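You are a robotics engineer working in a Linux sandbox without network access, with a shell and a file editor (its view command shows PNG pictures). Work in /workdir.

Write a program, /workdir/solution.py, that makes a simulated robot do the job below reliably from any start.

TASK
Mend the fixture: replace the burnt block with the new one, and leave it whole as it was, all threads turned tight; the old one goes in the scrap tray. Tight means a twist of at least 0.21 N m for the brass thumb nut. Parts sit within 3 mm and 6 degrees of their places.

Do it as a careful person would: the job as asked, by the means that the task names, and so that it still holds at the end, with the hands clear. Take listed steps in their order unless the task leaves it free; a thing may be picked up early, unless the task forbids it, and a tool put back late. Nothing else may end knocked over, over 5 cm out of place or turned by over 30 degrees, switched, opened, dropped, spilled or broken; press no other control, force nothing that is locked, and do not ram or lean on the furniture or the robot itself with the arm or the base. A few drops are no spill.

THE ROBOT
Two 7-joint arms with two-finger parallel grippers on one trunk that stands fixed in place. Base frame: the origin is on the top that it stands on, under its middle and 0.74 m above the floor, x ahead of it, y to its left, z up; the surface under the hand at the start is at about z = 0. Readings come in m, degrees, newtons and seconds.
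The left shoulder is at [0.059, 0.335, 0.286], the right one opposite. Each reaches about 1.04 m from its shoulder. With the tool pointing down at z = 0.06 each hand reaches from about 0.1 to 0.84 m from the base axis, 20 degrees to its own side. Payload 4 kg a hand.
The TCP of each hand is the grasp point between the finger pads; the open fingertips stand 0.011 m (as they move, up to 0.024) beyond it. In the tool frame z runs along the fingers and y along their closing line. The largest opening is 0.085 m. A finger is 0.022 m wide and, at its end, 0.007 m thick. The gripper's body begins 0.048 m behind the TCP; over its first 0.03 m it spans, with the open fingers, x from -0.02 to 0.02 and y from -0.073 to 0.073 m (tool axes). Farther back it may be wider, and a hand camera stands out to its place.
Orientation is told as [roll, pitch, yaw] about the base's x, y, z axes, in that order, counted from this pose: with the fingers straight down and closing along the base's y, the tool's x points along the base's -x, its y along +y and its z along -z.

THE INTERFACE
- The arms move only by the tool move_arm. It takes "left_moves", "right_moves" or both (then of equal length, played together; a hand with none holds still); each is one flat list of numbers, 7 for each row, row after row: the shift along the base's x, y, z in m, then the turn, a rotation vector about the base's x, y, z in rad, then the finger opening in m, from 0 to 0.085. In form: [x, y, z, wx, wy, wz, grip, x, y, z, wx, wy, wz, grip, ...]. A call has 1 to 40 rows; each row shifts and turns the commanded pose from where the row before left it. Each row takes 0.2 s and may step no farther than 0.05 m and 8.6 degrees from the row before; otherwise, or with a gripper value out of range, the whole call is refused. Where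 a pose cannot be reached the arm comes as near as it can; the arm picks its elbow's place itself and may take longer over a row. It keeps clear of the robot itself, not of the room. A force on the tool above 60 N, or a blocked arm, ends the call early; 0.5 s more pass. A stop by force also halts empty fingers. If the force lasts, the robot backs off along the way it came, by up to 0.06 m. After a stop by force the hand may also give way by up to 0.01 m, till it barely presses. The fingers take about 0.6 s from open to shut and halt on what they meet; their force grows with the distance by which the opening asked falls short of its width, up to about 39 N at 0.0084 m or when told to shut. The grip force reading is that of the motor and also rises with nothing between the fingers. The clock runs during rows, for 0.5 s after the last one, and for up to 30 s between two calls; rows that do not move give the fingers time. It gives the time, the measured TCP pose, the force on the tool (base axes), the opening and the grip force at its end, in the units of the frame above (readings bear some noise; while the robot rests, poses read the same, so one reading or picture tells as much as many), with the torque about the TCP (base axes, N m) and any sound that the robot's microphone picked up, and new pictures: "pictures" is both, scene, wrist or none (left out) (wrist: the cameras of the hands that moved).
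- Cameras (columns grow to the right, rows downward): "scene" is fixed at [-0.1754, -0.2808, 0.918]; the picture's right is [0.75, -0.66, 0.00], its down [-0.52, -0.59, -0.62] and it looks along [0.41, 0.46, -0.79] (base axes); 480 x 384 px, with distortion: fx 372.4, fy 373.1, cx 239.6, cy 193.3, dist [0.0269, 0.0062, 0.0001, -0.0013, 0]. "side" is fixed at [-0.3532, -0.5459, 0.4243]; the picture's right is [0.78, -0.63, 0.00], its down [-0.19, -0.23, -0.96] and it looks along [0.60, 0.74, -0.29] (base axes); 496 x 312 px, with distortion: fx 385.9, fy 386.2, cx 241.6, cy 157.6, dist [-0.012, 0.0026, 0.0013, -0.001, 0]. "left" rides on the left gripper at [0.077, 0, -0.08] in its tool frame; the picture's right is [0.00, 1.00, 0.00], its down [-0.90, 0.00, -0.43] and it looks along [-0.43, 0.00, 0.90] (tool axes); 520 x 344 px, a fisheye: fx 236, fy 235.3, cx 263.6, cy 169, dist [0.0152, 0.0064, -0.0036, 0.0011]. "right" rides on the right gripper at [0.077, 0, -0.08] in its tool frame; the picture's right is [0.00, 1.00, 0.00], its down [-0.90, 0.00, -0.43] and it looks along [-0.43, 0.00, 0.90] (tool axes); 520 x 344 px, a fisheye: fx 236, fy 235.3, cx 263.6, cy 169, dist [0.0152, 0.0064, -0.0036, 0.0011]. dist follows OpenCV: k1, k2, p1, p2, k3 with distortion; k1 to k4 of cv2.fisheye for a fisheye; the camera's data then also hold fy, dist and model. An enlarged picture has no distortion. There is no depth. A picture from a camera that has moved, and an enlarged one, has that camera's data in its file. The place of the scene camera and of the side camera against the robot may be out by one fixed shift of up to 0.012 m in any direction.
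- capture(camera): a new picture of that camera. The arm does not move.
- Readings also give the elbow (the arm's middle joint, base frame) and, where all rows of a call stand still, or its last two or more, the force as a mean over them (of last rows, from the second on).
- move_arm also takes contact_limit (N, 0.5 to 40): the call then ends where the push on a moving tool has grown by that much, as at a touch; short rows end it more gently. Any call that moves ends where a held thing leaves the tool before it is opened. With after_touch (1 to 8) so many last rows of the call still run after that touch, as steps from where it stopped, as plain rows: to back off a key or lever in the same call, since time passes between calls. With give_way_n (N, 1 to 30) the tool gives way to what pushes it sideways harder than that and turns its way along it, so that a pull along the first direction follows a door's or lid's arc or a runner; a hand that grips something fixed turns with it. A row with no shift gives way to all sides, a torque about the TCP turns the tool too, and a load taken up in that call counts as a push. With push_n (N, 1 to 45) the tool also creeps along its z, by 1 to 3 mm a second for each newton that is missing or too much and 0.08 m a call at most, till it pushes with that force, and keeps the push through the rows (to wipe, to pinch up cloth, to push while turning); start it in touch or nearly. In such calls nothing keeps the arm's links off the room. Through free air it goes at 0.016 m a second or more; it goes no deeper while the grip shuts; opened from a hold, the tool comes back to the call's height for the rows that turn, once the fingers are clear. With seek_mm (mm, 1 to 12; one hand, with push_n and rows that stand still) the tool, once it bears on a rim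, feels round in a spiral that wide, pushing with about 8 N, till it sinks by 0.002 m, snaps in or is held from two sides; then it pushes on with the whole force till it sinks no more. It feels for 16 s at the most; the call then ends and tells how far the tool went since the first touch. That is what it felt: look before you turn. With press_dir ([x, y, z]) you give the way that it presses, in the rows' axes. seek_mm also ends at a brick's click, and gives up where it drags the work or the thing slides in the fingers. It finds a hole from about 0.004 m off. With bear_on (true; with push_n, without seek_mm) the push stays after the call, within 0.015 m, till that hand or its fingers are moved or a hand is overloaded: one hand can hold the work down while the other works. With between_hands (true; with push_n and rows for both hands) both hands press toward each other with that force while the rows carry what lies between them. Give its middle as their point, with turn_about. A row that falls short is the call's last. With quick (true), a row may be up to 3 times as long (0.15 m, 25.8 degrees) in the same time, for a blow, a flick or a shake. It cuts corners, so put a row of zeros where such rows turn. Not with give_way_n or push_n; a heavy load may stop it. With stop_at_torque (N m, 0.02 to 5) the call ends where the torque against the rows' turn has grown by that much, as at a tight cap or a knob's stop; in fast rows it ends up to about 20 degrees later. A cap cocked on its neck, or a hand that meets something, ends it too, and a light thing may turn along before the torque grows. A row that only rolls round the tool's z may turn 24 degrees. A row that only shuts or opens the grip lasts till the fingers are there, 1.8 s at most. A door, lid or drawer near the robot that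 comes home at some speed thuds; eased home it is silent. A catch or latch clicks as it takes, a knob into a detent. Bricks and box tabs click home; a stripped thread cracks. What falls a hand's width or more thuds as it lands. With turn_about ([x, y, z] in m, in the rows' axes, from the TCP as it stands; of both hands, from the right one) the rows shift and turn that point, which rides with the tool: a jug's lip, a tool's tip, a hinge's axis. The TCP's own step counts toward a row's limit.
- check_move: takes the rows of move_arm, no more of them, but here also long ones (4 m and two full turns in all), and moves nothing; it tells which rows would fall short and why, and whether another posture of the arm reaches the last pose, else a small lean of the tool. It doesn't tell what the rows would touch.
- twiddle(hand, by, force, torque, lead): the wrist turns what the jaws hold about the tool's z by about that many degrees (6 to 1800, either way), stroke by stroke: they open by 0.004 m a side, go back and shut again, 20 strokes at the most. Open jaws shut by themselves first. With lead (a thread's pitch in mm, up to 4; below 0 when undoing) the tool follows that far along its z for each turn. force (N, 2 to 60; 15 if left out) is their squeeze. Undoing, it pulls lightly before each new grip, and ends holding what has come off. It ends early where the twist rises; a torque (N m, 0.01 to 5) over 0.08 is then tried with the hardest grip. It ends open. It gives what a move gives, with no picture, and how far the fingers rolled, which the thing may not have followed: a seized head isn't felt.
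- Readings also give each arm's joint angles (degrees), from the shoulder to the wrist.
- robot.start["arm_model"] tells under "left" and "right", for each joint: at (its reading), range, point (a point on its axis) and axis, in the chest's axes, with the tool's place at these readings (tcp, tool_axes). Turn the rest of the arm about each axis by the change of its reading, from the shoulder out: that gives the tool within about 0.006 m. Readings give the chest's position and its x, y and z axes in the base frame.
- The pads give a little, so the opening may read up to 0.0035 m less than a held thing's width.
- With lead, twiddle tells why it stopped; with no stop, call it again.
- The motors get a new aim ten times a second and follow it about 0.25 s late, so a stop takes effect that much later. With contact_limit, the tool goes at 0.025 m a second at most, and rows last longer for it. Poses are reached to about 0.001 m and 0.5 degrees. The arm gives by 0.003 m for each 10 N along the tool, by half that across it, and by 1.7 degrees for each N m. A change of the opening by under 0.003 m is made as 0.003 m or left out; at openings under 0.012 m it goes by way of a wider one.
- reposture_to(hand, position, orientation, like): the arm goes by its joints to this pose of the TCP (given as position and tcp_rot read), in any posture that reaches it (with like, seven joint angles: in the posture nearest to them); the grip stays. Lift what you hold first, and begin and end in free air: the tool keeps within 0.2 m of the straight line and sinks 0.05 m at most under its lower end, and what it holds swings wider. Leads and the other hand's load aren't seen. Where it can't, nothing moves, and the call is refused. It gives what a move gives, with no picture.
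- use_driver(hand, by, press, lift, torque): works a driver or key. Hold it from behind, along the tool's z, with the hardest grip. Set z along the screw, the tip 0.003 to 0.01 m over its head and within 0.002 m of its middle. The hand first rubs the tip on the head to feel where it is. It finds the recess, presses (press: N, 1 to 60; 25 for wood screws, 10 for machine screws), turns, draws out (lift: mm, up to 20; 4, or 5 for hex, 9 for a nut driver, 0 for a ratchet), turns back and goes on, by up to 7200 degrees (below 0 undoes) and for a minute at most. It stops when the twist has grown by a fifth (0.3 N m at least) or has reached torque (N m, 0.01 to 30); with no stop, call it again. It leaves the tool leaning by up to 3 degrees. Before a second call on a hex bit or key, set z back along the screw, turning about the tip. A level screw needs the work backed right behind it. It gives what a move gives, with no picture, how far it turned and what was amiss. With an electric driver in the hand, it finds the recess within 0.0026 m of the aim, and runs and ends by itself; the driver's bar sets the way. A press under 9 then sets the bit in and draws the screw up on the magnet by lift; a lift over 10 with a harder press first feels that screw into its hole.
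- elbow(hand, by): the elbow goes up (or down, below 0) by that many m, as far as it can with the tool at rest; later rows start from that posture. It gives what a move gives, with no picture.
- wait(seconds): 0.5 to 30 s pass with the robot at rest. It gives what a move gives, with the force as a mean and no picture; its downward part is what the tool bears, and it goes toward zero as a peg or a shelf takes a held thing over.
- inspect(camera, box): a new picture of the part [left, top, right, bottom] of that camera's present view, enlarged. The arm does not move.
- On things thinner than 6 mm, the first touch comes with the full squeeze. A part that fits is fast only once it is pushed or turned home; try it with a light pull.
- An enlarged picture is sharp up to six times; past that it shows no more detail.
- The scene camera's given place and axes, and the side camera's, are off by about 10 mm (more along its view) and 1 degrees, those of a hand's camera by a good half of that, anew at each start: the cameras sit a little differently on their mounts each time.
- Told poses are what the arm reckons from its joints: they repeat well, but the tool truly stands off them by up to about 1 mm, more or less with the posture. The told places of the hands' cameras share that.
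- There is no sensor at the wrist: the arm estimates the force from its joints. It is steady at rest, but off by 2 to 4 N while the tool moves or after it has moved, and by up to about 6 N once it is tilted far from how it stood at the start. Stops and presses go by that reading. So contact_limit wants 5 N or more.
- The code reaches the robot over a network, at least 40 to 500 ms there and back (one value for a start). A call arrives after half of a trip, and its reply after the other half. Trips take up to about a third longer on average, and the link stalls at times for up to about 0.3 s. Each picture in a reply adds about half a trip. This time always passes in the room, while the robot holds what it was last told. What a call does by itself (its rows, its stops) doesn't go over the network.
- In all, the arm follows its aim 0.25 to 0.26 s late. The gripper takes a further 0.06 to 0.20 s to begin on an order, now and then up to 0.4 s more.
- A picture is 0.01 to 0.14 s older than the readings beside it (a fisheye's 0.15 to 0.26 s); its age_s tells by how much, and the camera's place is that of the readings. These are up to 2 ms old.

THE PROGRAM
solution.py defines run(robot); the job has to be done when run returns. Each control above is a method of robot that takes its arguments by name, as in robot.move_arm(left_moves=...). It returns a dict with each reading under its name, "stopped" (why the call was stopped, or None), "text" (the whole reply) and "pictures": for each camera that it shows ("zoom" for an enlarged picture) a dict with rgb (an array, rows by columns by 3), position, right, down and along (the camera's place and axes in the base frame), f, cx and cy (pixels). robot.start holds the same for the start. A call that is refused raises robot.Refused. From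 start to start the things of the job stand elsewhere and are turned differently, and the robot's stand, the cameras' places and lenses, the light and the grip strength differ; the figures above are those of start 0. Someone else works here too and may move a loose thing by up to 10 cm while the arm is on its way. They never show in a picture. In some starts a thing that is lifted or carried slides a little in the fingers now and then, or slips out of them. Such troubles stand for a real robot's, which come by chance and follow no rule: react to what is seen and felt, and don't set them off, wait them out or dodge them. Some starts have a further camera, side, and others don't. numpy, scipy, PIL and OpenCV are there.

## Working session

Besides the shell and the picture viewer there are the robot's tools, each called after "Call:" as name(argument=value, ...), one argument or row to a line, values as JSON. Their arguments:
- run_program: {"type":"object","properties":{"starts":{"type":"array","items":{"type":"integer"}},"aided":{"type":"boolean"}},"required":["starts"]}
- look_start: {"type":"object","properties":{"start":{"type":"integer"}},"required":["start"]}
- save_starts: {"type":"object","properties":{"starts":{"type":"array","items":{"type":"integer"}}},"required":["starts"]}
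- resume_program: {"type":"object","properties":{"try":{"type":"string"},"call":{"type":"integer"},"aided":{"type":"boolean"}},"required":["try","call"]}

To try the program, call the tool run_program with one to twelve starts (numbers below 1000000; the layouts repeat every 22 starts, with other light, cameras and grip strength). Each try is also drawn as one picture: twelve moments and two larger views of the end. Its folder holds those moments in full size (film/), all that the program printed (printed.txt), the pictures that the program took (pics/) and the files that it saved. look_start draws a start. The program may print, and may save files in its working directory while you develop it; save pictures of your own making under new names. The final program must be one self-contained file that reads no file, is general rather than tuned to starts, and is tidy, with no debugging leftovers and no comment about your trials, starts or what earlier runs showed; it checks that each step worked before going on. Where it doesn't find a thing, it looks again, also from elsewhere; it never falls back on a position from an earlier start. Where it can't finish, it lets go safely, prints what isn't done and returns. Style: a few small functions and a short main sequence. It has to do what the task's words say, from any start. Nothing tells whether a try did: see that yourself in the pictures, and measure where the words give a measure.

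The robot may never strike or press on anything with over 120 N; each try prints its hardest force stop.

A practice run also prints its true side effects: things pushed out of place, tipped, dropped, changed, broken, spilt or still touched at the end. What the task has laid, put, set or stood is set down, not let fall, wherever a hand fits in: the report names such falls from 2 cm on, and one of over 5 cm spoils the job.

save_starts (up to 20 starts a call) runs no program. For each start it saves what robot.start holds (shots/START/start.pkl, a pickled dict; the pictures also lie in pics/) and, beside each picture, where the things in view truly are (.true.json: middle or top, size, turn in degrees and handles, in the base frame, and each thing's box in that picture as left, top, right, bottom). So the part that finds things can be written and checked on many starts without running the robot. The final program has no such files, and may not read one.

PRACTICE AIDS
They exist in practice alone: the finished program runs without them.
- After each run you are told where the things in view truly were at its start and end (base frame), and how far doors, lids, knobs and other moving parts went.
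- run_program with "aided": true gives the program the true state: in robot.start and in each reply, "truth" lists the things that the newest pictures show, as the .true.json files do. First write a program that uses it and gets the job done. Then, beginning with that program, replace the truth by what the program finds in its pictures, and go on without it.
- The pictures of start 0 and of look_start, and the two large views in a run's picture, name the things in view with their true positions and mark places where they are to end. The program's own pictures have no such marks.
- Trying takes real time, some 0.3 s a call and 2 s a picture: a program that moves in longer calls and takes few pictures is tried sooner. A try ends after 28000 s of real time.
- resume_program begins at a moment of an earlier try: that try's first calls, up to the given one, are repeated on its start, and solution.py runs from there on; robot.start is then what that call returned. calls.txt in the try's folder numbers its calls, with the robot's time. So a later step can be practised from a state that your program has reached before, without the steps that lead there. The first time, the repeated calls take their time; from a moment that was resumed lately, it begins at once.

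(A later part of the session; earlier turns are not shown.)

Call:
run_program(
  starts=[242,243,244,245,246,247,248,249,250,251,252,253],
)

```text
start 242: the program ran to its end; ended at 1558 s after 638 calls; force stops 0; side effects: none; picture: runs/041_start242/film.png
truly, at the start (base frame, m): fixture base middle [0.221, 0.25, 0.071], turned -114.0 degrees; new block middle [0.059, -0.102, 0.015], turned -37.0 degrees; blue nest plate middle [0.22, 0.25, 0.083], turned -114.0 degrees; black spacer middle [0.251, 0.319, 0.1], turned -114.0 degrees; black spacer middle [0.19, 0.181, 0.1], turned -114.0 degrees; press bar middle [0.22, 0.25, 0.112], turned -114.0 degrees; brass thumb nut middle [0.251, 0.319, 0.133], turned -114.0 degrees; brass thumb nut middle [0.19, 0.181, 0.133], turned -114.0 degrees; burnt block middle [0.22, 0.25, 0.067], turned -114.0 degrees; scrap tray top [0.235, -0.16, 0.004], turned -90.0 degrees; bottom second small parts cabinet drawer middle [0.565, -0.002, 0.339], slid to 0.0 (shut 0.0, open 0.125); third second small parts cabinet drawer middle [0.565, -0.002, 0.412], slid to 0.0 (shut 0.0, open 0.125); bottom left small parts cabinet drawer middle [0.565, 0.095, 0.339], slid to 0.0 (shut 0.0, open 0.125); third left small parts cabinet drawer middle [0.565, 0.095, 0.412], slid to 0.0 (shut 0.0, open 0.125); bottom third small parts cabinet drawer middle [0.565, -0.099, 0.339], slid to 0.0 (shut 0.0, open 0.125); third third small parts cabinet drawer middle [0.565, -0.099, 0.412], slid to 0.0 (shut 0.0, open 0.125)
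truly, at the end (base frame, m): fixture base middle [0.22, 0.25, 0.071], turned -114.0 degrees; new block middle [0.22, 0.251, 0.067], turned 66.0 degrees; blue nest plate middle [0.22, 0.25, 0.083], turned -114.0 degrees; black spacer middle [0.251, 0.319, 0.1], turned -111.0 degrees; black spacer middle [0.19, 0.181, 0.1], turned -117.0 degrees; press bar middle [0.221, 0.25, 0.112], turned -114.0 degrees; brass thumb nut middle [0.251, 0.319, 0.133], turned -144.0 degrees; brass thumb nut middle [0.19, 0.182, 0.133], turned 117.0 degrees; burnt block middle [0.235, -0.128, 0.019], turned -180.0 degrees; scrap tray top [0.235, -0.16, 0.004], turned -90.0 degrees; top right small parts cabinet drawer middle [0.565, -0.196, 0.558], slid to 0.0 (shut 0.0, open 0.125); second right small parts cabinet drawer middle [0.565, -0.196, 0.485], slid to 0.0 (shut 0.0, open 0.125); top third small parts cabinet drawer middle [0.565, -0.099, 0.558], slid to 0.0 (shut 0.0, open 0.125); top left small parts cabinet drawer middle [0.565, 0.095, 0.558], slid to 0.0 (shut 0.0, open 0.125); third right small parts cabinet drawer middle [0.565, -0.196, 0.412], slid to 0.0 (shut 0.0, open 0.125); second third small parts cabinet drawer middle [0.565, -0.099, 0.485], slid to 0.0 (shut 0.0, open 0.125)
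truly, parts that move: bottom second small parts cabinet drawer slides from 0 (shut) to 125 (open) mm: 0 at the start, 0 to 0 on the way, 0 at the end; third second small parts cabinet drawer slides from 0 (shut) to 125 (open) mm: 0 at the start, 0 to 0 on the way, 0 at the end; bottom left small parts cabinet drawer slides from 0 (shut) to 125 (open) mm: 0 at the start, 0 to 0 on the way, 0 at the end; third left small parts cabinet drawer slides from 0 (shut) to 125 (open) mm: 0 at the start, 0 to 0 on the way, 0 at the end; bottom third small parts cabinet drawer slides from 0 (shut) to 125 (open) mm: 0 at the start, 0 to 0 on the way, 0 at the end; third third small parts cabinet drawer slides from 0 (shut) to 125 (open) mm: 0 at the start, 0 to 0 on the way, 0 at the end; second right small parts cabinet drawer slides from 0 (shut) to 125 (open) mm: 0 at the start, 0 to 0 on the way, 0 at the end; third right small parts cabinet drawer slides from 0 (shut) to 125 (open) mm: 0 at the start, 0 to 0 on the way, 0 at the end

start 243: the program ran to its end; ended at 1476 s after 630 calls; force stops 0; side effects: none; picture: runs/041_start243/film.png
truly, at the start (base frame, m): fixture base middle [0.212, -0.045, 0.071], turned -87.0 degrees; new block middle [0.022, -0.139, 0.015], turned 172.0 degrees; blue nest plate middle [0.212, -0.045, 0.083], turned -87.0 degrees; black spacer middle [0.208, 0.03, 0.1], turned -87.0 degrees; black spacer middle [0.217, -0.12, 0.1], turned -87.0 degrees; press bar middle [0.212, -0.045, 0.112], turned -87.0 degrees; brass thumb nut middle [0.208, 0.03, 0.133], turned -87.0 degrees; brass thumb nut middle [0.217, -0.12, 0.133], turned -87.0 degrees; burnt block middle [0.212, -0.045, 0.067], turned -87.0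 degrees; scrap tray top [0.235, -0.31, 0.004], turned -90.0 degrees; third left small parts cabinet drawer middle [0.565, -0.055, 0.412], slid to 0.0 (shut 0.0, open 0.125); bottom left small parts cabinet drawer middle [0.565, -0.055, 0.339], slid to 0.0 (shut 0.0, open 0.125); second left small parts cabinet drawer middle [0.565, -0.055, 0.485], slid to 0.0 (shut 0.0, open 0.125); third right small parts cabinet drawer middle [0.565, -0.346, 0.412], slid to 0.0 (shut 0.0, open 0.125); bottom right small parts cabinet drawer middle [0.565, -0.346, 0.339], slid to 0.0 (shut 0.0, open 0.125); third second small parts cabinet drawer middle [0.565, -0.152, 0.412], slid to 0.0 (shut 0.0, open 0.125)
truly, at the end (base frame, m): fixture base middle [0.212, -0.045, 0.071], turned -87.0 degrees; new block middle [0.212, -0.044, 0.067], turned -87.0 degrees; blue nest plate middle [0.212, -0.044, 0.083], turned -87.0 degrees; black spacer middle [0.207, 0.03, 0.1], turned -67.0 degrees; black spacer middle [0.216, -0.12, 0.1], turned -64.0 degrees; press bar middle [0.212, -0.045, 0.112], turned -87.0 degrees; brass thumb nut middle [0.208, 0.03, 0.133], turned 122.0 degrees; brass thumb nut middle [0.216, -0.12, 0.133], turned 156.0 degrees; burnt block middle [0.235, -0.312, 0.019], turned -90.0 degrees; scrap tray top [0.235, -0.31, 0.004], turned -90.0 degrees; top right small parts cabinet drawer middle [0.565, -0.346, 0.558], slid to 0.0 (shut 0.0, open 0.125); top third small parts cabinet drawer middle [0.565, -0.249, 0.558], slid to 0.0 (shut 0.0, open 0.125); second right small parts cabinet drawer middle [0.565, -0.346, 0.485], slid to 0.0 (shut 0.0, open 0.125); second third small parts cabinet drawer middle [0.565, -0.249, 0.485], slid to 0.0 (shut 0.0, open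 0.125); top second small parts cabinet drawer middle [0.565, -0.152, 0.558], slid to 0.0 (shut 0.0, open 0.125); second second small parts cabinet drawer middle [0.565, -0.152, 0.485], slid to 0.0 (shut 0.0, open 0.125)
truly, parts that move: third left small parts cabinet drawer slides from 0 (shut) to 125 (open) mm: 0 at the start, 0 to 0 on the way, 0 at the end; bottom left small parts cabinet drawer slides from 0 (shut) to 125 (open) mm: 0 at the start, 0 to 0 on the way, 0 at the end; second left small parts cabinet drawer slides from 0 (shut) to 125 (open) mm: 0 at the start, 0 to 0 on the way, 0 at the end; third right small parts cabinet drawer slides from 0 (shut) to 125 (open) mm: 0 at the start, 0 to 0 on the way, 0 at the end; bottom right small parts cabinet drawer slides from 0 (shut) to 125 (open) mm: 0 at the start, 0 to 0 on the way, 0 at the end; third second small parts cabinet drawer slides from 0 (shut) to 125 (open) mm: 0 at the start, 0 to 0 on the way, 0 at the end; second right small parts cabinet drawer slides from 0 (shut) to 125 (open) mm: 0 at the start, 0 to 0 on the way, 0 at the end; top right small parts cabinet drawer slides from 0 (shut) to 125 (open) mm: 0 at the start, 0 to 0 on the way, 0 at the end

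start 244: the program ran to its end; ended at 1406 s after 596 calls; force stops 0; side effects: none; picture: runs/041_start244/film.png
truly, at the start (base frame, m): fixture base middle [0.151, 0.572, 0.071], turned -79.0 degrees; new block middle [0.293, 0.425, 0.015], turned 60.0 degrees; blue nest plate middle [0.151, 0.572, 0.083], turned -79.0 degrees; black spacer middle [0.137, 0.645, 0.1], turned -79.0 degrees; black spacer middle [0.166, 0.498, 0.1], turned -79.0 degrees; press bar middle [0.151, 0.572, 0.112], turned -79.0 degrees; brass thumb nut middle [0.137, 0.645, 0.133], turned -79.0 degrees; brass thumb nut middle [0.166, 0.498, 0.133], turned -79.0 degrees; burnt block middle [0.151, 0.572, 0.067], turned -79.0 degrees; scrap tray top [0.095, 0.174, 0.004], turned 96.0 degrees; bottom right small parts cabinet drawer middle [0.565, 0.154, 0.339], slid to 0.0 (shut 0.0, open 0.125); third right small parts cabinet drawer middle [0.565, 0.154, 0.412], slid to 0.0 (shut 0.0, open 0.125); second right small parts cabinet drawer middle [0.565, 0.154, 0.485], slid to 0.0 (shut 0.0, open 0.125); bottom third small parts cabinet drawer middle [0.565, 0.251, 0.339], slid to 0.0 (shut 0.0, open 0.125); third third small parts cabinet drawer middle [0.565, 0.251, 0.412], slid to 0.0 (shut 0.0, open 0.125); top right small parts cabinet drawer middle [0.565, 0.154, 0.558], slid to 0.0 (shut 0.0, open 0.125)
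truly, at the end (base frame, m): fixture base middle [0.151, 0.572, 0.071], turned -79.0 degrees; new block middle [0.152, 0.572, 0.067], turned 101.0 degrees; blue nest plate middle [0.151, 0.572, 0.083], turned -79.0 degrees; black spacer middle [0.137, 0.646, 0.1], turned -79.0 degrees; black spacer middle [0.167, 0.498, 0.1], turned -147.0 degrees; press bar middle [0.152, 0.572, 0.112], turned -79.0 degrees; brass thumb nut middle [0.137, 0.645, 0.133], turned 155.0 degrees; brass thumb nut middle [0.166, 0.498, 0.133], turned 175.0 degrees; burnt block middle [0.098, 0.16, 0.019], turned 126.0 degrees; scrap tray top [0.095, 0.174, 0.004], turned 96.0 degrees; top second small parts cabinet drawer middle [0.565, 0.348, 0.558], slid to 0.0 (shut 0.0, open 0.125); top third small parts cabinet drawer middle [0.565, 0.251, 0.558], slid to 0.0 (shut 0.0, open 0.125); top left small parts cabinet drawer middle [0.565, 0.445, 0.558], slid to 0.0 (shut 0.0, open 0.125); second second small parts cabinet drawer middle [0.565, 0.348, 0.485], slid to 0.0 (shut 0.0, open 0.125); second third small parts cabinet drawer middle [0.565, 0.251, 0.485], slid to 0.0 (shut 0.0, open 0.125); top right small parts cabinet drawer middle [0.565, 0.154, 0.558], slid to 0.0 (shut 0.0, open 0.125)
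truly, parts that move: bottom right small parts cabinet drawer slides from 0 (shut) to 125 (open) mm: 0 at the start, 0 to 0 on the way, 0 at the end; third right small parts cabinet drawer slides from 0 (shut) to 125 (open) mm: 0 at the start, 0 to 0 on the way, 0 at the end; second right small parts cabinet drawer slides from 0 (shut) to 125 (open) mm: 0 at the start, 0 to 0 on the way, 0 at the end; bottom third small parts cabinet drawer slides from 0 (shut) to 125 (open) mm: 0 at the start, 0 to 0 on the way, 0 at the end; third third small parts cabinet drawer slides from 0 (shut) to 125 (open) mm: 0 at the start, 0 to 0 on the way, 0 at the end; top right small parts cabinet drawer slides from 0 (shut) to 125 (open) mm: 0 at the start, 0 to 0 on the way, 0 at the end; second second small parts cabinet drawer slides from 0 (shut) to 125 (open) mm: 0 at the start, 0 to 0 on the way, 0 at the end; third second small parts cabinet drawer slides from 0 (shut) to 125 (open) mm: 0 at the start, 0 to 0 on the way, 0 at the end

start 245: the program ran to its end; ended at 1810 s after 755 calls; force stops 0; side effects: none; picture: runs/041_start245/film.png
truly, at the start (base frame, m): fixture base middle [0.186, 0.592, 0.071], turned -98.0 degrees; new block middle [0.068, 0.136, 0.015], turned -179.0 degrees; blue nest plate middle [0.186, 0.592, 0.083], turned -98.0 degrees; black spacer middle [0.197, 0.667, 0.1], turned -98.0 degrees; black spacer middle [0.175, 0.518, 0.1], turned -98.0 degrees; press bar middle [0.186, 0.592, 0.112], turned -98.0 degrees; brass thumb nut middle [0.197, 0.667, 0.133], turned -98.0 degrees; brass thumb nut middle [0.175, 0.518, 0.133], turned -98.0 degrees; burnt block middle [0.186, 0.592, 0.067], turned -98.0 degrees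; scrap tray top [0.235, 0.19, 0.004], turned -90.0 degrees; bottom right small parts cabinet drawer middle [0.565, 0.154, 0.339], slid to 0.0 (shut 0.0, open 0.125); third right small parts cabinet drawer middle [0.565, 0.154, 0.412], slid to 0.0 (shut 0.0, open 0.125); second right small parts cabinet drawer middle [0.565, 0.154, 0.485], slid to 0.0 (shut 0.0, open 0.125); bottom third small parts cabinet drawer middle [0.565, 0.251, 0.339], slid to 0.0 (shut 0.0, open 0.125); third third small parts cabinet drawer middle [0.565, 0.251, 0.412], slid to 0.0 (shut 0.0, open 0.125); second third small parts cabinet drawer middle [0.565, 0.251, 0.485], slid to 0.0 (shut 0.0, open 0.125)
truly, at the end (base frame, m): fixture base middle [0.186, 0.593, 0.071], turned -98.0 degrees; new block middle [0.185, 0.593, 0.067], turned 82.0 degrees; blue nest plate middle [0.186, 0.593, 0.083], turned -98.0 degrees; black spacer middle [0.196, 0.667, 0.1], turned -54.0 degrees; black spacer middle [0.174, 0.518, 0.1], turned -99.0 degrees; press bar middle [0.185, 0.593, 0.112], turned -99.0 degrees; brass thumb nut middle [0.196, 0.667, 0.133], turned 131.0 degrees; brass thumb nut middle [0.175, 0.518, 0.133], turned 131.0 degrees; burnt block middle [0.244, 0.158, 0.019], turned 179.0 degrees; scrap tray top [0.235, 0.19, 0.004], turned -90.0 degrees; top third small parts cabinet drawer middle [0.565, 0.251, 0.558], slid to 0.0 (shut 0.0, open 0.125); second second small parts cabinet drawer middle [0.565, 0.348, 0.485], slid to 0.0 (shut 0.0, open 0.125); second third small parts cabinet drawer middle [0.565, 0.251, 0.485], slid to 0.0 (shut 0.0, open 0.125); top right small parts cabinet drawer middle [0.565, 0.154, 0.558], slid to 0.0 (shut 0.0, open 0.125); second left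 small parts cabinet drawer middle [0.565, 0.445, 0.485], slid to 0.0 (shut 0.0, open 0.125); second right small parts cabinet drawer middle [0.565, 0.154, 0.485], slid to 0.0 (shut 0.0, open 0.125)
truly, parts that move: bottom right small parts cabinet drawer slides from 0 (shut) to 125 (open) mm: 0 at the start, 0 to 0 on the way, 0 at the end; third right small parts cabinet drawer slides from 0 (shut) to 125 (open) mm: 0 at the start, 0 to 0 on the way, 0 at the end; second right small parts cabinet drawer slides from 0 (shut) to 125 (open) mm: 0 at the start, 0 to 0 on the way, 0 at the end; bottom third small parts cabinet drawer slides from 0 (shut) to 125 (open) mm: 0 at the start, 0 to 0 on the way, 0 at the end; third third small parts cabinet drawer slides from 0 (shut) to 125 (open) mm: 0 at the start, 0 to 0 on the way, 0 at the end; second third small parts cabinet drawer slides from 0 (shut) to 125 (open) mm: 0 at the start, 0 to 0 on the way, 0 at the end; second second small parts cabinet drawer slides from 0 (shut) to 125 (open) mm: 0 at the start, 0 to 0 on the way, 0 at the end; third second small parts cabinet drawer slides from 0 (shut) to 125 (open) mm: 0 at the start, 0 to 0 on the way, 0 at the end

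start 246: the program ran to its end; ended at 1589 s after 619 calls; force stops 0; side effects: none; picture: runs/041_start246/film.png
truly, at the start (base frame, m): fixture base middle [0.201, 0.577, 0.071], turned -125.0 degrees; new block middle [0.038, 0.203, 0.015], turned 77.0 degrees; blue nest plate middle [0.201, 0.577, 0.083], turned -125.0 degrees; black spacer middle [0.244, 0.638, 0.1], turned -125.0 degrees; black spacer middle [0.158, 0.516, 0.1], turned -125.0 degrees; press bar middle [0.201, 0.577, 0.112], turned -125.0 degrees; brass thumb nut middle [0.244, 0.638, 0.133], turned -125.0 degrees; brass thumb nut middle [0.158, 0.516, 0.133], turned -125.0 degrees; burnt block middle [0.201, 0.577, 0.067], turned -125.0 degrees; scrap tray top [0.224, 0.304, 0.004], turned -86.0 degrees; third right small parts cabinet drawer middle [0.565, 0.154, 0.412], slid to 0.0 (shut 0.0, open 0.125); bottom right small parts cabinet drawer middle [0.565, 0.154, 0.339], slid to 0.0 (shut 0.0, open 0.125); third third small parts cabinet drawer middle [0.565, 0.251, 0.412], slid to 0.0 (shut 0.0, open 0.125); bottom third small parts cabinet drawer middle [0.565, 0.251, 0.339], slid to 0.0 (shut 0.0, open 0.125); top third small parts cabinet drawer middle [0.565, 0.251, 0.558], slid to 0.0 (shut 0.0, open 0.125); third second small parts cabinet drawer middle [0.565, 0.348, 0.412], slid to 0.0 (shut 0.0, open 0.125)
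truly, at the end (base frame, m): fixture base middle [0.201, 0.577, 0.071], turned -125.0 degrees; new block middle [0.202, 0.577, 0.067], turned -125.0 degrees; blue nest plate middle [0.202, 0.577, 0.083], turned -125.0 degrees; black spacer middle [0.244, 0.639, 0.1], turned -125.0 degrees; black spacer middle [0.158, 0.516, 0.1], turned -125.0 degrees; press bar middle [0.201, 0.577, 0.112], turned -125.0 degrees; brass thumb nut middle [0.244, 0.638, 0.133], turned 153.0 degrees; brass thumb nut middle [0.158, 0.516, 0.133], turned 129.0 degrees; burnt block middle [0.224, 0.306, 0.019], turned 123.0 degrees; scrap tray top [0.224, 0.304, 0.004], turned -86.0 degrees; top second small parts cabinet drawer middle [0.565, 0.348, 0.558], slid to 0.0 (shut 0.0, open 0.125); top third small parts cabinet drawer middle [0.565, 0.251, 0.558], slid to 0.0 (shut 0.0, open 0.125); top left small parts cabinet drawer middle [0.565, 0.445, 0.558], slid to 0.0 (shut 0.0, open 0.125); second second small parts cabinet drawer middle [0.565, 0.348, 0.485], slid to 0.0 (shut 0.0, open 0.125); second third small parts cabinet drawer middle [0.565, 0.251, 0.485], slid to 0.0 (shut 0.0, open 0.125); top right small parts cabinet drawer middle [0.565, 0.154, 0.558], slid to 0.0 (shut 0.0, open 0.125)
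truly, parts that move: third right small parts cabinet drawer slides from 0 (shut) to 125 (open) mm: 0 at the start, 0 to 0 on the way, 0 at the end; bottom right small parts cabinet drawer slides from 0 (shut) to 125 (open) mm: 0 at the start, 0 to 0 on the way, 0 at the end; third third small parts cabinet drawer slides from 0 (shut) to 125 (open) mm: 0 at the start, 0 to 0 on the way, 0 at the end; bottom third small parts cabinet drawer slides from 0 (shut) to 125 (open) mm: 0 at the start, 0 to 0 on the way, 0 at the end; top third small parts cabinet drawer slides from 0 (shut) to 125 (open) mm: 0 at the start, 0 to 0 on the way, 0 at the end; third second small parts cabinet drawer slides from 0 (shut) to 125 (open) mm: 0 at the start, 0 to 0 on the way, 0 at the end; second second small parts cabinet drawer slides from 0 (shut) to 125 (open) mm: 0 at the start, 0 to 0 on the way, 0 at the end; top second small parts cabinet drawer slides from 0 (shut) to 125 (open) mm: 0 at the start, 0 to 0 on the way, 0 at the end

start 247: the program ran to its end; ended at 1604 s after 656 calls; force stops 0; side effects: none; picture: runs/041_start247/film.png
truly, at the start (base frame, m): fixture base middle [0.243, 0.041, 0.071], turned -105.0 degrees; new block middle [0.022, -0.127, 0.015], turned 79.0 degrees; blue nest plate middle [0.243, 0.041, 0.083], turned -105.0 degrees; black spacer middle [0.262, 0.113, 0.1], turned -105.0 degrees; black spacer middle [0.223, -0.031, 0.1], turned -105.0 degrees; press bar middle [0.243, 0.041, 0.112], turned -105.0 degrees; brass thumb nut middle [0.262, 0.113, 0.133], turned -105.0 degrees; brass thumb nut middle [0.223, -0.031, 0.133], turned -105.0 degrees; burnt block middle [0.243, 0.041, 0.067], turned -105.0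 degrees; scrap tray top [0.235, -0.21, 0.004], turned -90.0 degrees; bottom right small parts cabinet drawer middle [0.565, -0.245, 0.339], slid to 0.0 (shut 0.0, open 0.125); bottom third small parts cabinet drawer middle [0.565, -0.148, 0.339], slid to 0.0 (shut 0.0, open 0.125); third right small parts cabinet drawer middle [0.565, -0.245, 0.412], slid to 0.0 (shut 0.0, open 0.125); third third small parts cabinet drawer middle [0.565, -0.148, 0.412], slid to 0.0 (shut 0.0, open 0.125); bottom second small parts cabinet drawer middle [0.565, -0.051, 0.339], slid to 0.0 (shut 0.0, open 0.125); second right small parts cabinet drawer middle [0.565, -0.245, 0.485], slid to 0.0 (shut 0.0, open 0.125)
truly, at the end (base frame, m): fixture base middle [0.242, 0.041, 0.071], turned -105.0 degrees; new block middle [0.242, 0.041, 0.067], turned -105.0 degrees; blue nest plate middle [0.242, 0.041, 0.083], turned -105.0 degrees; black spacer middle [0.261, 0.114, 0.1], turned -99.0 degrees; black spacer middle [0.223, -0.031, 0.1], turned 105.0 degrees; press bar middle [0.242, 0.042, 0.112], turned -105.0 degrees; brass thumb nut middle [0.262, 0.114, 0.133], turned 127.0 degrees; brass thumb nut middle [0.223, -0.031, 0.133], turned 111.0 degrees; burnt block middle [0.236, -0.179, 0.019], turned 180.0 degrees; scrap tray top [0.235, -0.21, 0.004], turned -90.0 degrees; top right small parts cabinet drawer middle [0.565, -0.245, 0.558], slid to 0.0 (shut 0.0, open 0.125); second right small parts cabinet drawer middle [0.565, -0.245, 0.485], slid to 0.0 (shut 0.0, open 0.125); top third small parts cabinet drawer middle [0.565, -0.148, 0.558], slid to 0.0 (shut 0.0, open 0.125); second third small parts cabinet drawer middle [0.565, -0.148, 0.485], slid to 0.0 (shut 0.0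, open 0.125); third right small parts cabinet drawer middle [0.565, -0.245, 0.412], slid to 0.0 (shut 0.0, open 0.125); top second small parts cabinet drawer middle [0.565, -0.051, 0.558], slid to 0.0 (shut 0.0, open 0.125)
truly, parts that move: bottom right small parts cabinet drawer slides from 0 (shut) to 125 (open) mm: 0 at the start, 0 to 0 on the way, 0 at the end; bottom third small parts cabinet drawer slides from 0 (shut) to 125 (open) mm: 0 at the start, 0 to 0 on the way, 0 at the end; third right small parts cabinet drawer slides from 0 (shut) to 125 (open) mm: 0 at the start, 0 to 0 on the way, 0 at the end; third third small parts cabinet drawer slides from 0 (shut) to 125 (open) mm: 0 at the start, 0 to 0 on the way, 0 at the end; bottom second small parts cabinet drawer slides from 0 (shut) to 125 (open) mm: 0 at the start, 0 to 0 on the way, 0 at the end; second right small parts cabinet drawer slides from 0 (shut) to 125 (open) mm: 0 at the start, 0 to 0 on the way, 0 at the end; top right small parts cabinet drawer slides from 0 (shut) to 125 (open) mm: 0 at the start, 0 to 0 on the way, 0 at the end; second third small parts cabinet drawer slides from 0 (shut) to 125 (open) mm: 0 at the start, 0 to 0 on the way, 0 at the end

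start 248: the program ran to its end; ended at 1657 s after 691 calls; force stops 0; side effects: none; picture: runs/041_start248/film.png
truly, at the start (base frame, m): fixture base middle [0.187, 0.057, 0.071], turned -93.0 degrees; new block middle [-0.038, -0.107, 0.015], turned 103.0 degrees; blue nest plate middle [0.187, 0.057, 0.083], turned -93.0 degrees; black spacer middle [0.191, 0.131, 0.1], turned -93.0 degrees; black spacer middle [0.183, -0.018, 0.1], turned -93.0 degrees; press bar middle [0.187, 0.057, 0.112], turned -93.0 degrees; brass thumb nut middle [0.191, 0.131, 0.133], turned -93.0 degrees; brass thumb nut middle [0.183, -0.018, 0.133], turned -93.0 degrees; burnt block middle [0.187, 0.057, 0.067], turned -93.0 degrees; scrap tray top [0.146, -0.187, 0.004], turned -94.0 degrees; third second small parts cabinet drawer middle [0.515, -0.101, 0.412], slid to 0.0 (shut 0.0, open 0.125); second second small parts cabinet drawer middle [0.515, -0.101, 0.485], slid to 0.0 (shut 0.0, open 0.125); bottom second small parts cabinet drawer middle [0.515, -0.101, 0.339], slid to 0.0 (shut 0.0, open 0.125); third left small parts cabinet drawer middle [0.515, -0.004, 0.412], slid to 0.0 (shut 0.0, open 0.125); third third small parts cabinet drawer middle [0.515, -0.198, 0.412], slid to 0.0 (shut 0.0, open 0.125); second left small parts cabinet drawer middle [0.515, -0.004, 0.485], slid to 0.0 (shut 0.0, open 0.125)
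truly, at the end (base frame, m): fixture base middle [0.187, 0.057, 0.071], turned -93.0 degrees; new block middle [0.187, 0.057, 0.067], turned 87.0 degrees; blue nest plate middle [0.187, 0.057, 0.083], turned -93.0 degrees; black spacer middle [0.19, 0.131, 0.1], turned -3.0 degrees; black spacer middle [0.183, -0.018, 0.1], turned -58.0 degrees; press bar middle [0.187, 0.057, 0.112], turned -92.0 degrees; brass thumb nut middle [0.19, 0.132, 0.133], turned 49.0 degrees; brass thumb nut middle [0.183, -0.018, 0.133], turned 120.0 degrees; burnt block middle [0.148, -0.173, 0.019], turned -124.0 degrees; scrap tray top [0.146, -0.187, 0.004], turned -94.0 degrees; top right small parts cabinet drawer middle [0.515, -0.295, 0.558], slid to 0.0 (shut 0.0, open 0.125); top third small parts cabinet drawer middle [0.515, -0.198, 0.558], slid to 0.0 (shut 0.0, open 0.125); second right small parts cabinet drawer middle [0.515, -0.295, 0.485], slid to 0.0 (shut 0.0, open 0.125); second third small parts cabinet drawer middle [0.515, -0.198, 0.485], slid to 0.0 (shut 0.0, open 0.125); top second small parts cabinet drawer middle [0.515, -0.101, 0.558], slid to 0.0 (shut 0.0, open 0.125); third right small parts cabinet drawer middle [0.515, -0.295, 0.412], slid to 0.0 (shut 0.0, open 0.125)
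truly, parts that move: third second small parts cabinet drawer slides from 0 (shut) to 125 (open) mm: 0 at the start, 0 to 0 on the way, 0 at the end; second second small parts cabinet drawer slides from 0 (shut) to 125 (open) mm: 0 at the start, 0 to 0 on the way, 0 at the end; bottom second small parts cabinet drawer slides from 0 (shut) to 125 (open) mm: 0 at the start, 0 to 0 on the way, 0 at the end; third left small parts cabinet drawer slides from 0 (shut) to 125 (open) mm: 0 at the start, 0 to 0 on the way, 0 at the end; third third small parts cabinet drawer slides from 0 (shut) to 125 (open) mm: 0 at the start, 0 to 0 on the way, 0 at the end; second left small parts cabinet drawer slides from 0 (shut) to 125 (open) mm: 0 at the start, 0 to 0 on the way, 0 at the end; second right small parts cabinet drawer slides from 0 (shut) to 125 (open) mm: 0 at the start, 0 to 0 on the way, 0 at the end; third right small parts cabinet drawer slides from 0 (shut) to 125 (open) mm: 0 at the start, 0 to 0 on the way, 0 at the end

start 249: the program ran to its end; ended at 1591 s after 622 calls; force stops 0; side effects: none; picture: runs/041_start249/film.png
truly, at the start (base frame, m): fixture base middle [0.255, 0.046, 0.071], turned -89.0 degrees; new block middle [-0.006, -0.158, 0.015], turned 99.0 degrees; blue nest plate middle [0.255, 0.046, 0.083], turned -89.0 degrees; black spacer middle [0.254, 0.121, 0.1], turned -89.0 degrees; black spacer middle [0.257, -0.029, 0.1], turned -89.0 degrees; press bar middle [0.255, 0.046, 0.112], turned -89.0 degrees; brass thumb nut middle [0.254, 0.121, 0.133], turned -89.0 degrees; brass thumb nut middle [0.257, -0.029, 0.133], turned -89.0 degrees; burnt block middle [0.255, 0.046, 0.067], turned -89.0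 degrees; scrap tray top [0.235, -0.31, 0.004], turned -90.0 degrees; third second small parts cabinet drawer middle [0.565, -0.152, 0.412], slid to 0.0 (shut 0.0, open 0.125); bottom second small parts cabinet drawer middle [0.565, -0.152, 0.339], slid to 0.0 (shut 0.0, open 0.125); second second small parts cabinet drawer middle [0.565, -0.152, 0.485], slid to 0.0 (shut 0.0, open 0.125); third third small parts cabinet drawer middle [0.565, -0.249, 0.412], slid to 0.0 (shut 0.0, open 0.125); third left small parts cabinet drawer middle [0.565, -0.055, 0.412], slid to 0.0 (shut 0.0, open 0.125); bottom third small parts cabinet drawer middle [0.565, -0.249, 0.339], slid to 0.0 (shut 0.0, open 0.125)
truly, at the end (base frame, m): fixture base middle [0.255, 0.046, 0.071], turned -89.0 degrees; new block middle [0.255, 0.047, 0.067], turned -89.0 degrees; blue nest plate middle [0.255, 0.046, 0.083], turned -89.0 degrees; black spacer middle [0.253, 0.122, 0.1], turned -94.0 degrees; black spacer middle [0.257, -0.029, 0.1], turned -70.0 degrees; press bar middle [0.256, 0.047, 0.112], turned -89.0 degrees; brass thumb nut middle [0.253, 0.121, 0.133], turned 165.0 degrees; brass thumb nut middle [0.257, -0.029, 0.133], turned 117.0 degrees; burnt block middle [0.233, -0.295, 0.019], turned -120.0 degrees; scrap tray top [0.235, -0.31, 0.004], turned -90.0 degrees; top right small parts cabinet drawer middle [0.565, -0.346, 0.558], slid to 0.0 (shut 0.0, open 0.125); top third small parts cabinet drawer middle [0.565, -0.249, 0.558], slid to 0.0 (shut 0.0, open 0.125); second right small parts cabinet drawer middle [0.565, -0.346, 0.485], slid to 0.0 (shut 0.0, open 0.125); second third small parts cabinet drawer middle [0.565, -0.249, 0.485], slid to 0.0 (shut 0.0,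 open 0.125); top second small parts cabinet drawer middle [0.565, -0.152, 0.558], slid to 0.0 (shut 0.0, open 0.125); second second small parts cabinet drawer middle [0.565, -0.152, 0.485], slid to 0.0 (shut 0.0, open 0.125)
truly, parts that move: third second small parts cabinet drawer slides from 0 (shut) to 125 (open) mm: 0 at the start, 0 to 0 on the way, 0 at the end; bottom second small parts cabinet drawer slides from 0 (shut) to 125 (open) mm: 0 at the start, 0 to 0 on the way, 0 at the end; second second small parts cabinet drawer slides from 0 (shut) to 125 (open) mm: 0 at the start, 0 to 0 on the way, 0 at the end; third third small parts cabinet drawer slides from 0 (shut) to 125 (open) mm: 0 at the start, 0 to 0 on the way, 0 at the end; third left small parts cabinet drawer slides from 0 (shut) to 125 (open) mm: 0 at the start, 0 to 0 on the way, 0 at the end; bottom third small parts cabinet drawer slides from 0 (shut) to 125 (open) mm: 0 at the start, 0 to 0 on the way, 0 at the end; second right small parts cabinet drawer slides from 0 (shut) to 125 (open) mm: 0 at the start, 0 to 0 on the way, 0 at the end; third right small parts cabinet drawer slides from 0 (shut) to 125 (open) mm: 0 at the start, 0 to 0 on the way, 0 at the end

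start 250: the program ran to its end; ended at 1518 s after 620 calls; force stops 0; side effects: none; picture: runs/041_start250/film.png
truly, at the start (base frame, m): fixture base middle [0.234, -0.033, 0.071], turned -95.0 degrees; new block middle [-0.005, -0.223, 0.015], turned -71.0 degrees; blue nest plate middle [0.234, -0.033, 0.083], turned -95.0 degrees; black spacer middle [0.227, -0.108, 0.1], turned -95.0 degrees; press bar middle [0.234, -0.033, 0.112], turned -95.0 degrees; brass thumb nut middle [0.241, 0.042, 0.133], turned -95.0 degrees; brass thumb nut middle [0.227, -0.108, 0.133], turned -95.0 degrees; burnt block middle [0.234, -0.033, 0.067], turned -95.0 degrees; scrap tray top [0.235, -0.31, 0.004], turned -90.0 degrees; bottom left small parts cabinet drawer middle [0.565, -0.055, 0.339], slid to 0.0 (shut 0.0, open 0.125); third third small parts cabinet drawer middle [0.565, -0.249, 0.412], slid to 0.0 (shut 0.0, open 0.125); third right small parts cabinet drawer middle [0.565, -0.346, 0.412], slid to 0.0 (shut 0.0, open 0.125); bottom third small parts cabinet drawer middle [0.565, -0.249, 0.339], slid to 0.0 (shut 0.0, open 0.125); bottom right small parts cabinet drawer middle [0.565, -0.346, 0.339], slid to 0.0 (shut 0.0, open 0.125); second third small parts cabinet drawer middle [0.565, -0.249, 0.485], slid to 0.0 (shut 0.0, open 0.125); third left small parts cabinet drawer middle [0.565, -0.055, 0.412], slid to 0.0 (shut 0.0, open 0.125)
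truly, at the end (base frame, m): fixture base middle [0.234, -0.033, 0.071], turned -95.0 degrees; new block middle [0.235, -0.033, 0.067], turned 85.0 degrees; blue nest plate middle [0.234, -0.032, 0.083], turned -95.0 degrees; black spacer middle [0.241, 0.042, 0.1], turned -74.0 degrees; black spacer middle [0.227, -0.107, 0.1], turned -144.0 degrees; press bar middle [0.234, -0.033, 0.112], turned -95.0 degrees; brass thumb nut middle [0.241, 0.042, 0.133], turned 129.0 degrees; brass thumb nut middle [0.227, -0.108, 0.133], turned 137.0 degrees; burnt block middle [0.235, -0.297, 0.019], turned -90.0 degrees; scrap tray top [0.235, -0.31, 0.004], turned -90.0 degrees; top right small parts cabinet drawer middle [0.565, -0.346, 0.558], slid to 0.0 (shut 0.0, open 0.125); top third small parts cabinet drawer middle [0.565, -0.249, 0.558], slid to 0.0 (shut 0.0, open 0.125); second right small parts cabinet drawer middle [0.565, -0.346, 0.485], slid to 0.0 (shut 0.0, open 0.125); second third small parts cabinet drawer middle [0.565, -0.249, 0.485], slid to 0.0 (shut 0.0, open 0.125); top second small parts cabinet drawer middle [0.565, -0.152, 0.558], slid to 0.0 (shut 0.0, open 0.125); second second small parts cabinet drawer middle [0.565, -0.152, 0.485], slid to 0.0 (shut 0.0, open 0.125)
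truly, parts that move: bottom left small parts cabinet drawer slides from 0 (shut) to 125 (open) mm: 0 at the start, 0 to 0 on the way, 0 at the end; third third small parts cabinet drawer slides from 0 (shut) to 125 (open) mm: 0 at the start, 0 to 0 on the way, 0 at the end; third right small parts cabinet drawer slides from 0 (shut) to 125 (open) mm: 0 at the start, 0 to 0 on the way, 0 at the end; bottom third small parts cabinet drawer slides from 0 (shut) to 125 (open) mm: 0 at the start, 0 to 0 on the way, 0 at the end; bottom right small parts cabinet drawer slides from 0 (shut) to 125 (open) mm: 0 at the start, 0 to 0 on the way, 0 at the end; second third small parts cabinet drawer slides from 0 (shut) to 125 (open) mm: 0 at the start, 0 to 0 on the way, 0 at the end; third left small parts cabinet drawer slides from 0 (shut) to 125 (open) mm: 0 at the start, 0 to 0 on the way, 0 at the end; second right small parts cabinet drawer slides from 0 (shut) to 125 (open) mm: 0 at the start, 0 to 0 on the way, 0 at the end

start 251: the program ran to its end; ended at 1631 s after 717 calls; force stops 0; side effects: none; picture: runs/041_start251/film.png
truly, at the start (base frame, m): fixture base middle [0.151, 0.117, 0.071], turned -81.0 degrees; new block middle [0.108, -0.189, 0.015], turned -65.0 degrees; blue nest plate middle [0.151, 0.117, 0.083], turned -81.0 degrees; black spacer middle [0.139, 0.192, 0.1], turned -81.0 degrees; black spacer middle [0.162, 0.043, 0.1], turned -81.0 degrees; press bar middle [0.151, 0.117, 0.112], turned -81.0 degrees; brass thumb nut middle [0.139, 0.192, 0.133], turned -81.0 degrees; brass thumb nut middle [0.162, 0.043, 0.133], turned -81.0 degrees; burnt block middle [0.151, 0.117, 0.067], turned -81.0 degrees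; scrap tray top [0.235, -0.26, 0.004], turned -90.0 degrees; third left small parts cabinet drawer middle [0.565, -0.005, 0.412], slid to 0.0 (shut 0.0, open 0.125); bottom left small parts cabinet drawer middle [0.565, -0.005, 0.339], slid to 0.0 (shut 0.0, open 0.125); third second small parts cabinet drawer middle [0.565, -0.102, 0.412], slid to 0.0 (shut 0.0, open 0.125); bottom second small parts cabinet drawer middle [0.565, -0.102, 0.339], slid to 0.0 (shut 0.0, open 0.125); second left small parts cabinet drawer middle [0.565, -0.005, 0.485], slid to 0.0 (shut 0.0, open 0.125); second second small parts cabinet drawer middle [0.565, -0.102, 0.485], slid to 0.0 (shut 0.0, open 0.125)
truly, at the end (base frame, m): fixture base middle [0.151, 0.118, 0.071], turned -81.0 degrees; new block middle [0.151, 0.118, 0.067], turned 99.0 degrees; blue nest plate middle [0.151, 0.117, 0.083], turned -82.0 degrees; black spacer middle [0.14, 0.192, 0.1], turned -15.0 degrees; black spacer middle [0.162, 0.044, 0.1], turned -149.0 degrees; press bar middle [0.15, 0.117, 0.112], turned -81.0 degrees; brass thumb nut middle [0.14, 0.192, 0.133], turned 17.0 degrees; brass thumb nut middle [0.162, 0.043, 0.133], turned 111.0 degrees; burnt block middle [0.235, -0.245, 0.019], turned 90.0 degrees; scrap tray top [0.235, -0.26, 0.004], turned -90.0 degrees; top right small parts cabinet drawer middle [0.565, -0.296, 0.558], slid to 0.0 (shut 0.0, open 0.125); top third small parts cabinet drawer middle [0.565, -0.199, 0.558], slid to 0.0 (shut 0.0, open 0.125); second right small parts cabinet drawer middle [0.565, -0.296, 0.485], slid to 0.0 (shut 0.0, open 0.125); second third small parts cabinet drawer middle [0.565, -0.199, 0.485], slid to 0.0 (shut 0.0, open 0.125); top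 second small parts cabinet drawer middle [0.565, -0.102, 0.558], slid to 0.0 (shut 0.0, open 0.125); third right small parts cabinet drawer middle [0.565, -0.296, 0.412], slid to 0.0 (shut 0.0, open 0.125)
truly, parts that move: third left small parts cabinet drawer slides from 0 (shut) to 125 (open) mm: 0 at the start, 0 to 0 on the way, 0 at the end; bottom left small parts cabinet drawer slides from 0 (shut) to 125 (open) mm: 0 at the start, 0 to 0 on the way, 0 at the end; third second small parts cabinet drawer slides from 0 (shut) to 125 (open) mm: 0 at the start, 0 to 0 on the way, 0 at the end; bottom second small parts cabinet drawer slides from 0 (shut) to 125 (open) mm: 0 at the start, 0 to 0 on the way, 0 at the end; second left small parts cabinet drawer slides from 0 (shut) to 125 (open) mm: 0 at the start, 0 to 0 on the way, 0 at the end; second second small parts cabinet drawer slides from 0 (shut) to 125 (open) mm: 0 at the start, 0 to 0 on the way, 0 at the end; second right small parts cabinet drawer slides from 0 (shut) to 125 (open) mm: 0 at the start, 0 to 0 on the way, 0 at the end; third right small parts cabinet drawer slides from 0 (shut) to 125 (open) mm: 0 at the start, 0 to 0 on the way, 0 at the end

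start 252: the program ran to its end; ended at 1432 s after 625 calls; force stops 0; side effects: none; picture: runs/041_start252/film.png
truly, at the start (base frame, m): fixture base middle [0.202, -0.086, 0.071], turned 107.0 degrees; new block middle [-0.012, -0.132, 0.015], turned 168.0 degrees; blue nest plate middle [0.202, -0.086, 0.083], turned 107.0 degrees; black spacer middle [0.225, -0.158, 0.1], turned 107.0 degrees; black spacer middle [0.18, -0.014, 0.1], turned 107.0 degrees; press bar middle [0.202, -0.086, 0.112], turned 107.0 degrees; brass thumb nut middle [0.225, -0.158, 0.133], turned 107.0 degrees; brass thumb nut middle [0.18, -0.014, 0.133], turned 107.0 degrees; burnt block middle [0.202, -0.086, 0.067], turned 107.0 degrees; scrap tray top [0.015, 0.16, 0.004], turned 90.0 degrees
truly, at the end (base frame, m): fixture base middle [0.202, -0.086, 0.071], turned 107.0 degrees; new block middle [0.203, -0.086, 0.067], turned 107.0 degrees; blue nest plate middle [0.203, -0.085, 0.083], turned 107.0 degrees; black spacer middle [0.224, -0.158, 0.1], turned -117.0 degrees; black spacer middle [0.18, -0.014, 0.1], turned 128.0 degrees; press bar middle [0.202, -0.086, 0.112], turned 107.0 degrees; brass thumb nut middle [0.225, -0.158, 0.133], turned 91.0 degrees; brass thumb nut middle [0.18, -0.014, 0.133], turned 11.0 degrees; burnt block middle [0.017, 0.159, 0.019], turned 0.0 degrees; scrap tray top [0.015, 0.16, 0.004], turned 90.0 degrees
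truly, parts that move: bottom left small parts cabinet drawer slides from 0 (shut) to 125 (open) mm: 0 at the start, 0 to 0 on the way, 0 at the end; third second small parts cabinet drawer slides from 0 (shut) to 125 (open) mm: 0 at the start, 0 to 0 on the way, 0 at the end; bottom third small parts cabinet drawer slides from 0 (shut) to 125 (open) mm: 0 at the start, 0 to 0 on the way, 0 at the end; bottom right small parts cabinet drawer slides from 0 (shut) to 125 (open) mm: 0 at the start, 0 to 0 on the way, 0 at the end

start 253: the program ran to its end; ended at 1499 s after 607 calls; force stops 0; side effects: none; picture: runs/041_start253/film.png
truly, at the start (base frame, m): fixture base middle [0.192, -0.123, 0.071], turned 59.0 degrees; new block middle [0.159, 0.103, 0.015], turned 140.0 degrees; blue nest plate middle [0.192, -0.123, 0.083], turned 59.0 degrees; black spacer middle [0.153, -0.187, 0.1], turned 59.0 degrees; black spacer middle [0.231, -0.059, 0.1], turned 59.0 degrees; press bar middle [0.192, -0.123, 0.112], turned 59.0 degrees; brass thumb nut middle [0.153, -0.187, 0.133], turned 59.0 degrees; brass thumb nut middle [0.231, -0.059, 0.133], turned 59.0 degrees; burnt block middle [0.192, -0.123, 0.067], turned 59.0 degrees; scrap tray top [0.015, 0.16, 0.004], turned 90.0 degrees
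truly, at the end (base frame, m): fixture base middle [0.192, -0.123, 0.071], turned 59.0 degrees; new block middle [0.191, -0.123, 0.067], turned -121.0 degrees; blue nest plate middle [0.191, -0.123, 0.083], turned 59.0 degrees; black spacer middle [0.152, -0.187, 0.1], turned -172.0 degrees; black spacer middle [0.23, -0.059, 0.1], turned 145.0 degrees; press bar middle [0.191, -0.123, 0.112], turned 59.0 degrees; brass thumb nut middle [0.153, -0.187, 0.133], turned -90.0 degrees; brass thumb nut middle [0.23, -0.059, 0.133], turned 44.0 degrees; burnt block middle [0.014, 0.13, 0.019], turned 0.0 degrees; scrap tray top [0.015, 0.16, 0.004], turned 90.0 degrees
truly, parts that move: bottom left small parts cabinet drawer slides from 0 (shut) to 125 (open) mm: 0 at the start, 0 to 0 on the way, 0 at the end; bottom second small parts cabinet drawer slides from 0 (shut) to 125 (open) mm: 0 at the start, 0 to 0 on the way, 0 at the end; bottom third small parts cabinet drawer slides from 0 (shut) to 125 (open) mm: 0 at the start, 0 to 0 on the way, 0 at the end; third left small parts cabinet drawer slides from 0 (shut) to 125 (open) mm: 0 at the start, 0 to 0 on the way, 0 at the end
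```

```bash
cd /workdir; for s in $(seq 242 253); do echo "$s: $(cat runs/041_start$s/printed.txt | cut -c1-200 | tr '\n' '|') twiddles $(grep -c twiddle runs/041_start$s/calls.txt) captures $(grep -c capture runs/041_start$s/calls.txt)"; done; cmp solution.py dev/final_041.py && echo same
```

```text
242:  twiddles 16 captures 2
243:  twiddles 16 captures 2
244:  twiddles 16 captures 2
245:  twiddles 16 captures 11
246:  twiddles 16 captures 2
247:  twiddles 16 captures 2
248:  twiddles 16 captures 8
249:  twiddles 16 captures 5
250:  twiddles 16 captures 2
251:  twiddles 17 captures 5
252:  twiddles 16 captures 2
253:  twiddles 16 captures 2
same
```

View /workdir/runs/041_start245/film.png

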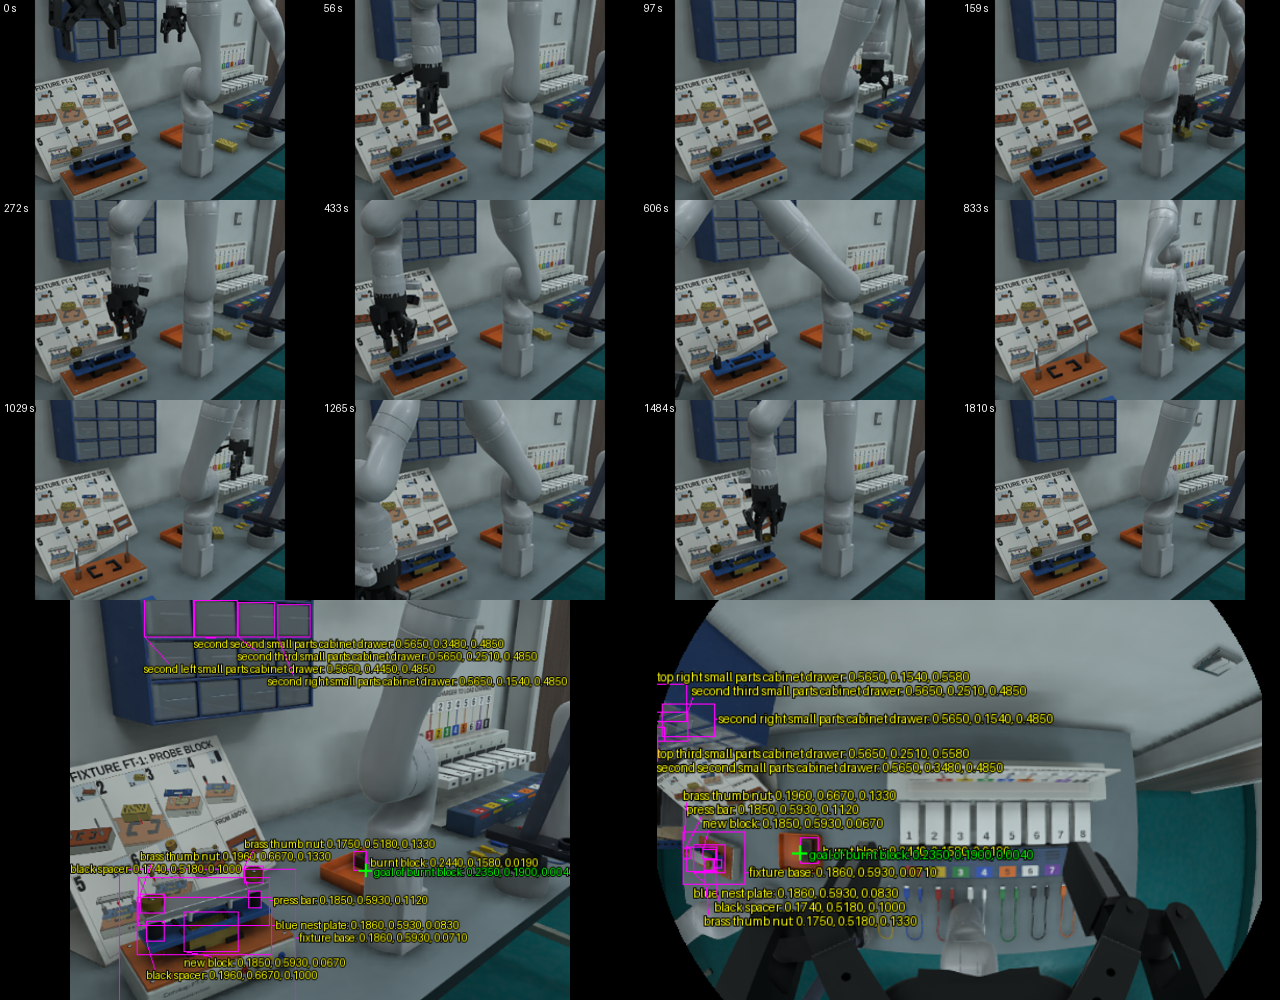

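```bash
cd /workdir; for s in 245 248 249 251; do echo "$s: $(grep capture runs/041_start$s/calls.txt | awk '{printf "%s(%ss) ", $1, $2}')"; done
```

```text
245: 3(8.4s) 6(16.9s) 323(777.7s) 327(784.4s) 331(791.2s) 362(853.7s) 365(860.0s) 370(868.9s) 422(977.2s) 427(985.8s) 431(993.5s) 
248: 3(6.8s) 6(13.4s) 322(754.0s) 327(764.1s) 334(775.3s) 352(818.4s) 356(825.8s) 361(834.1s) 
249: 3(8.0s) 6(15.7s) 435(965.2s) 438(971.2s) 443(981.9s) 
251: 3(10.7s) 6(18.4s) 425(900.6s) 429(908.2s) 432(913.9s) 
```

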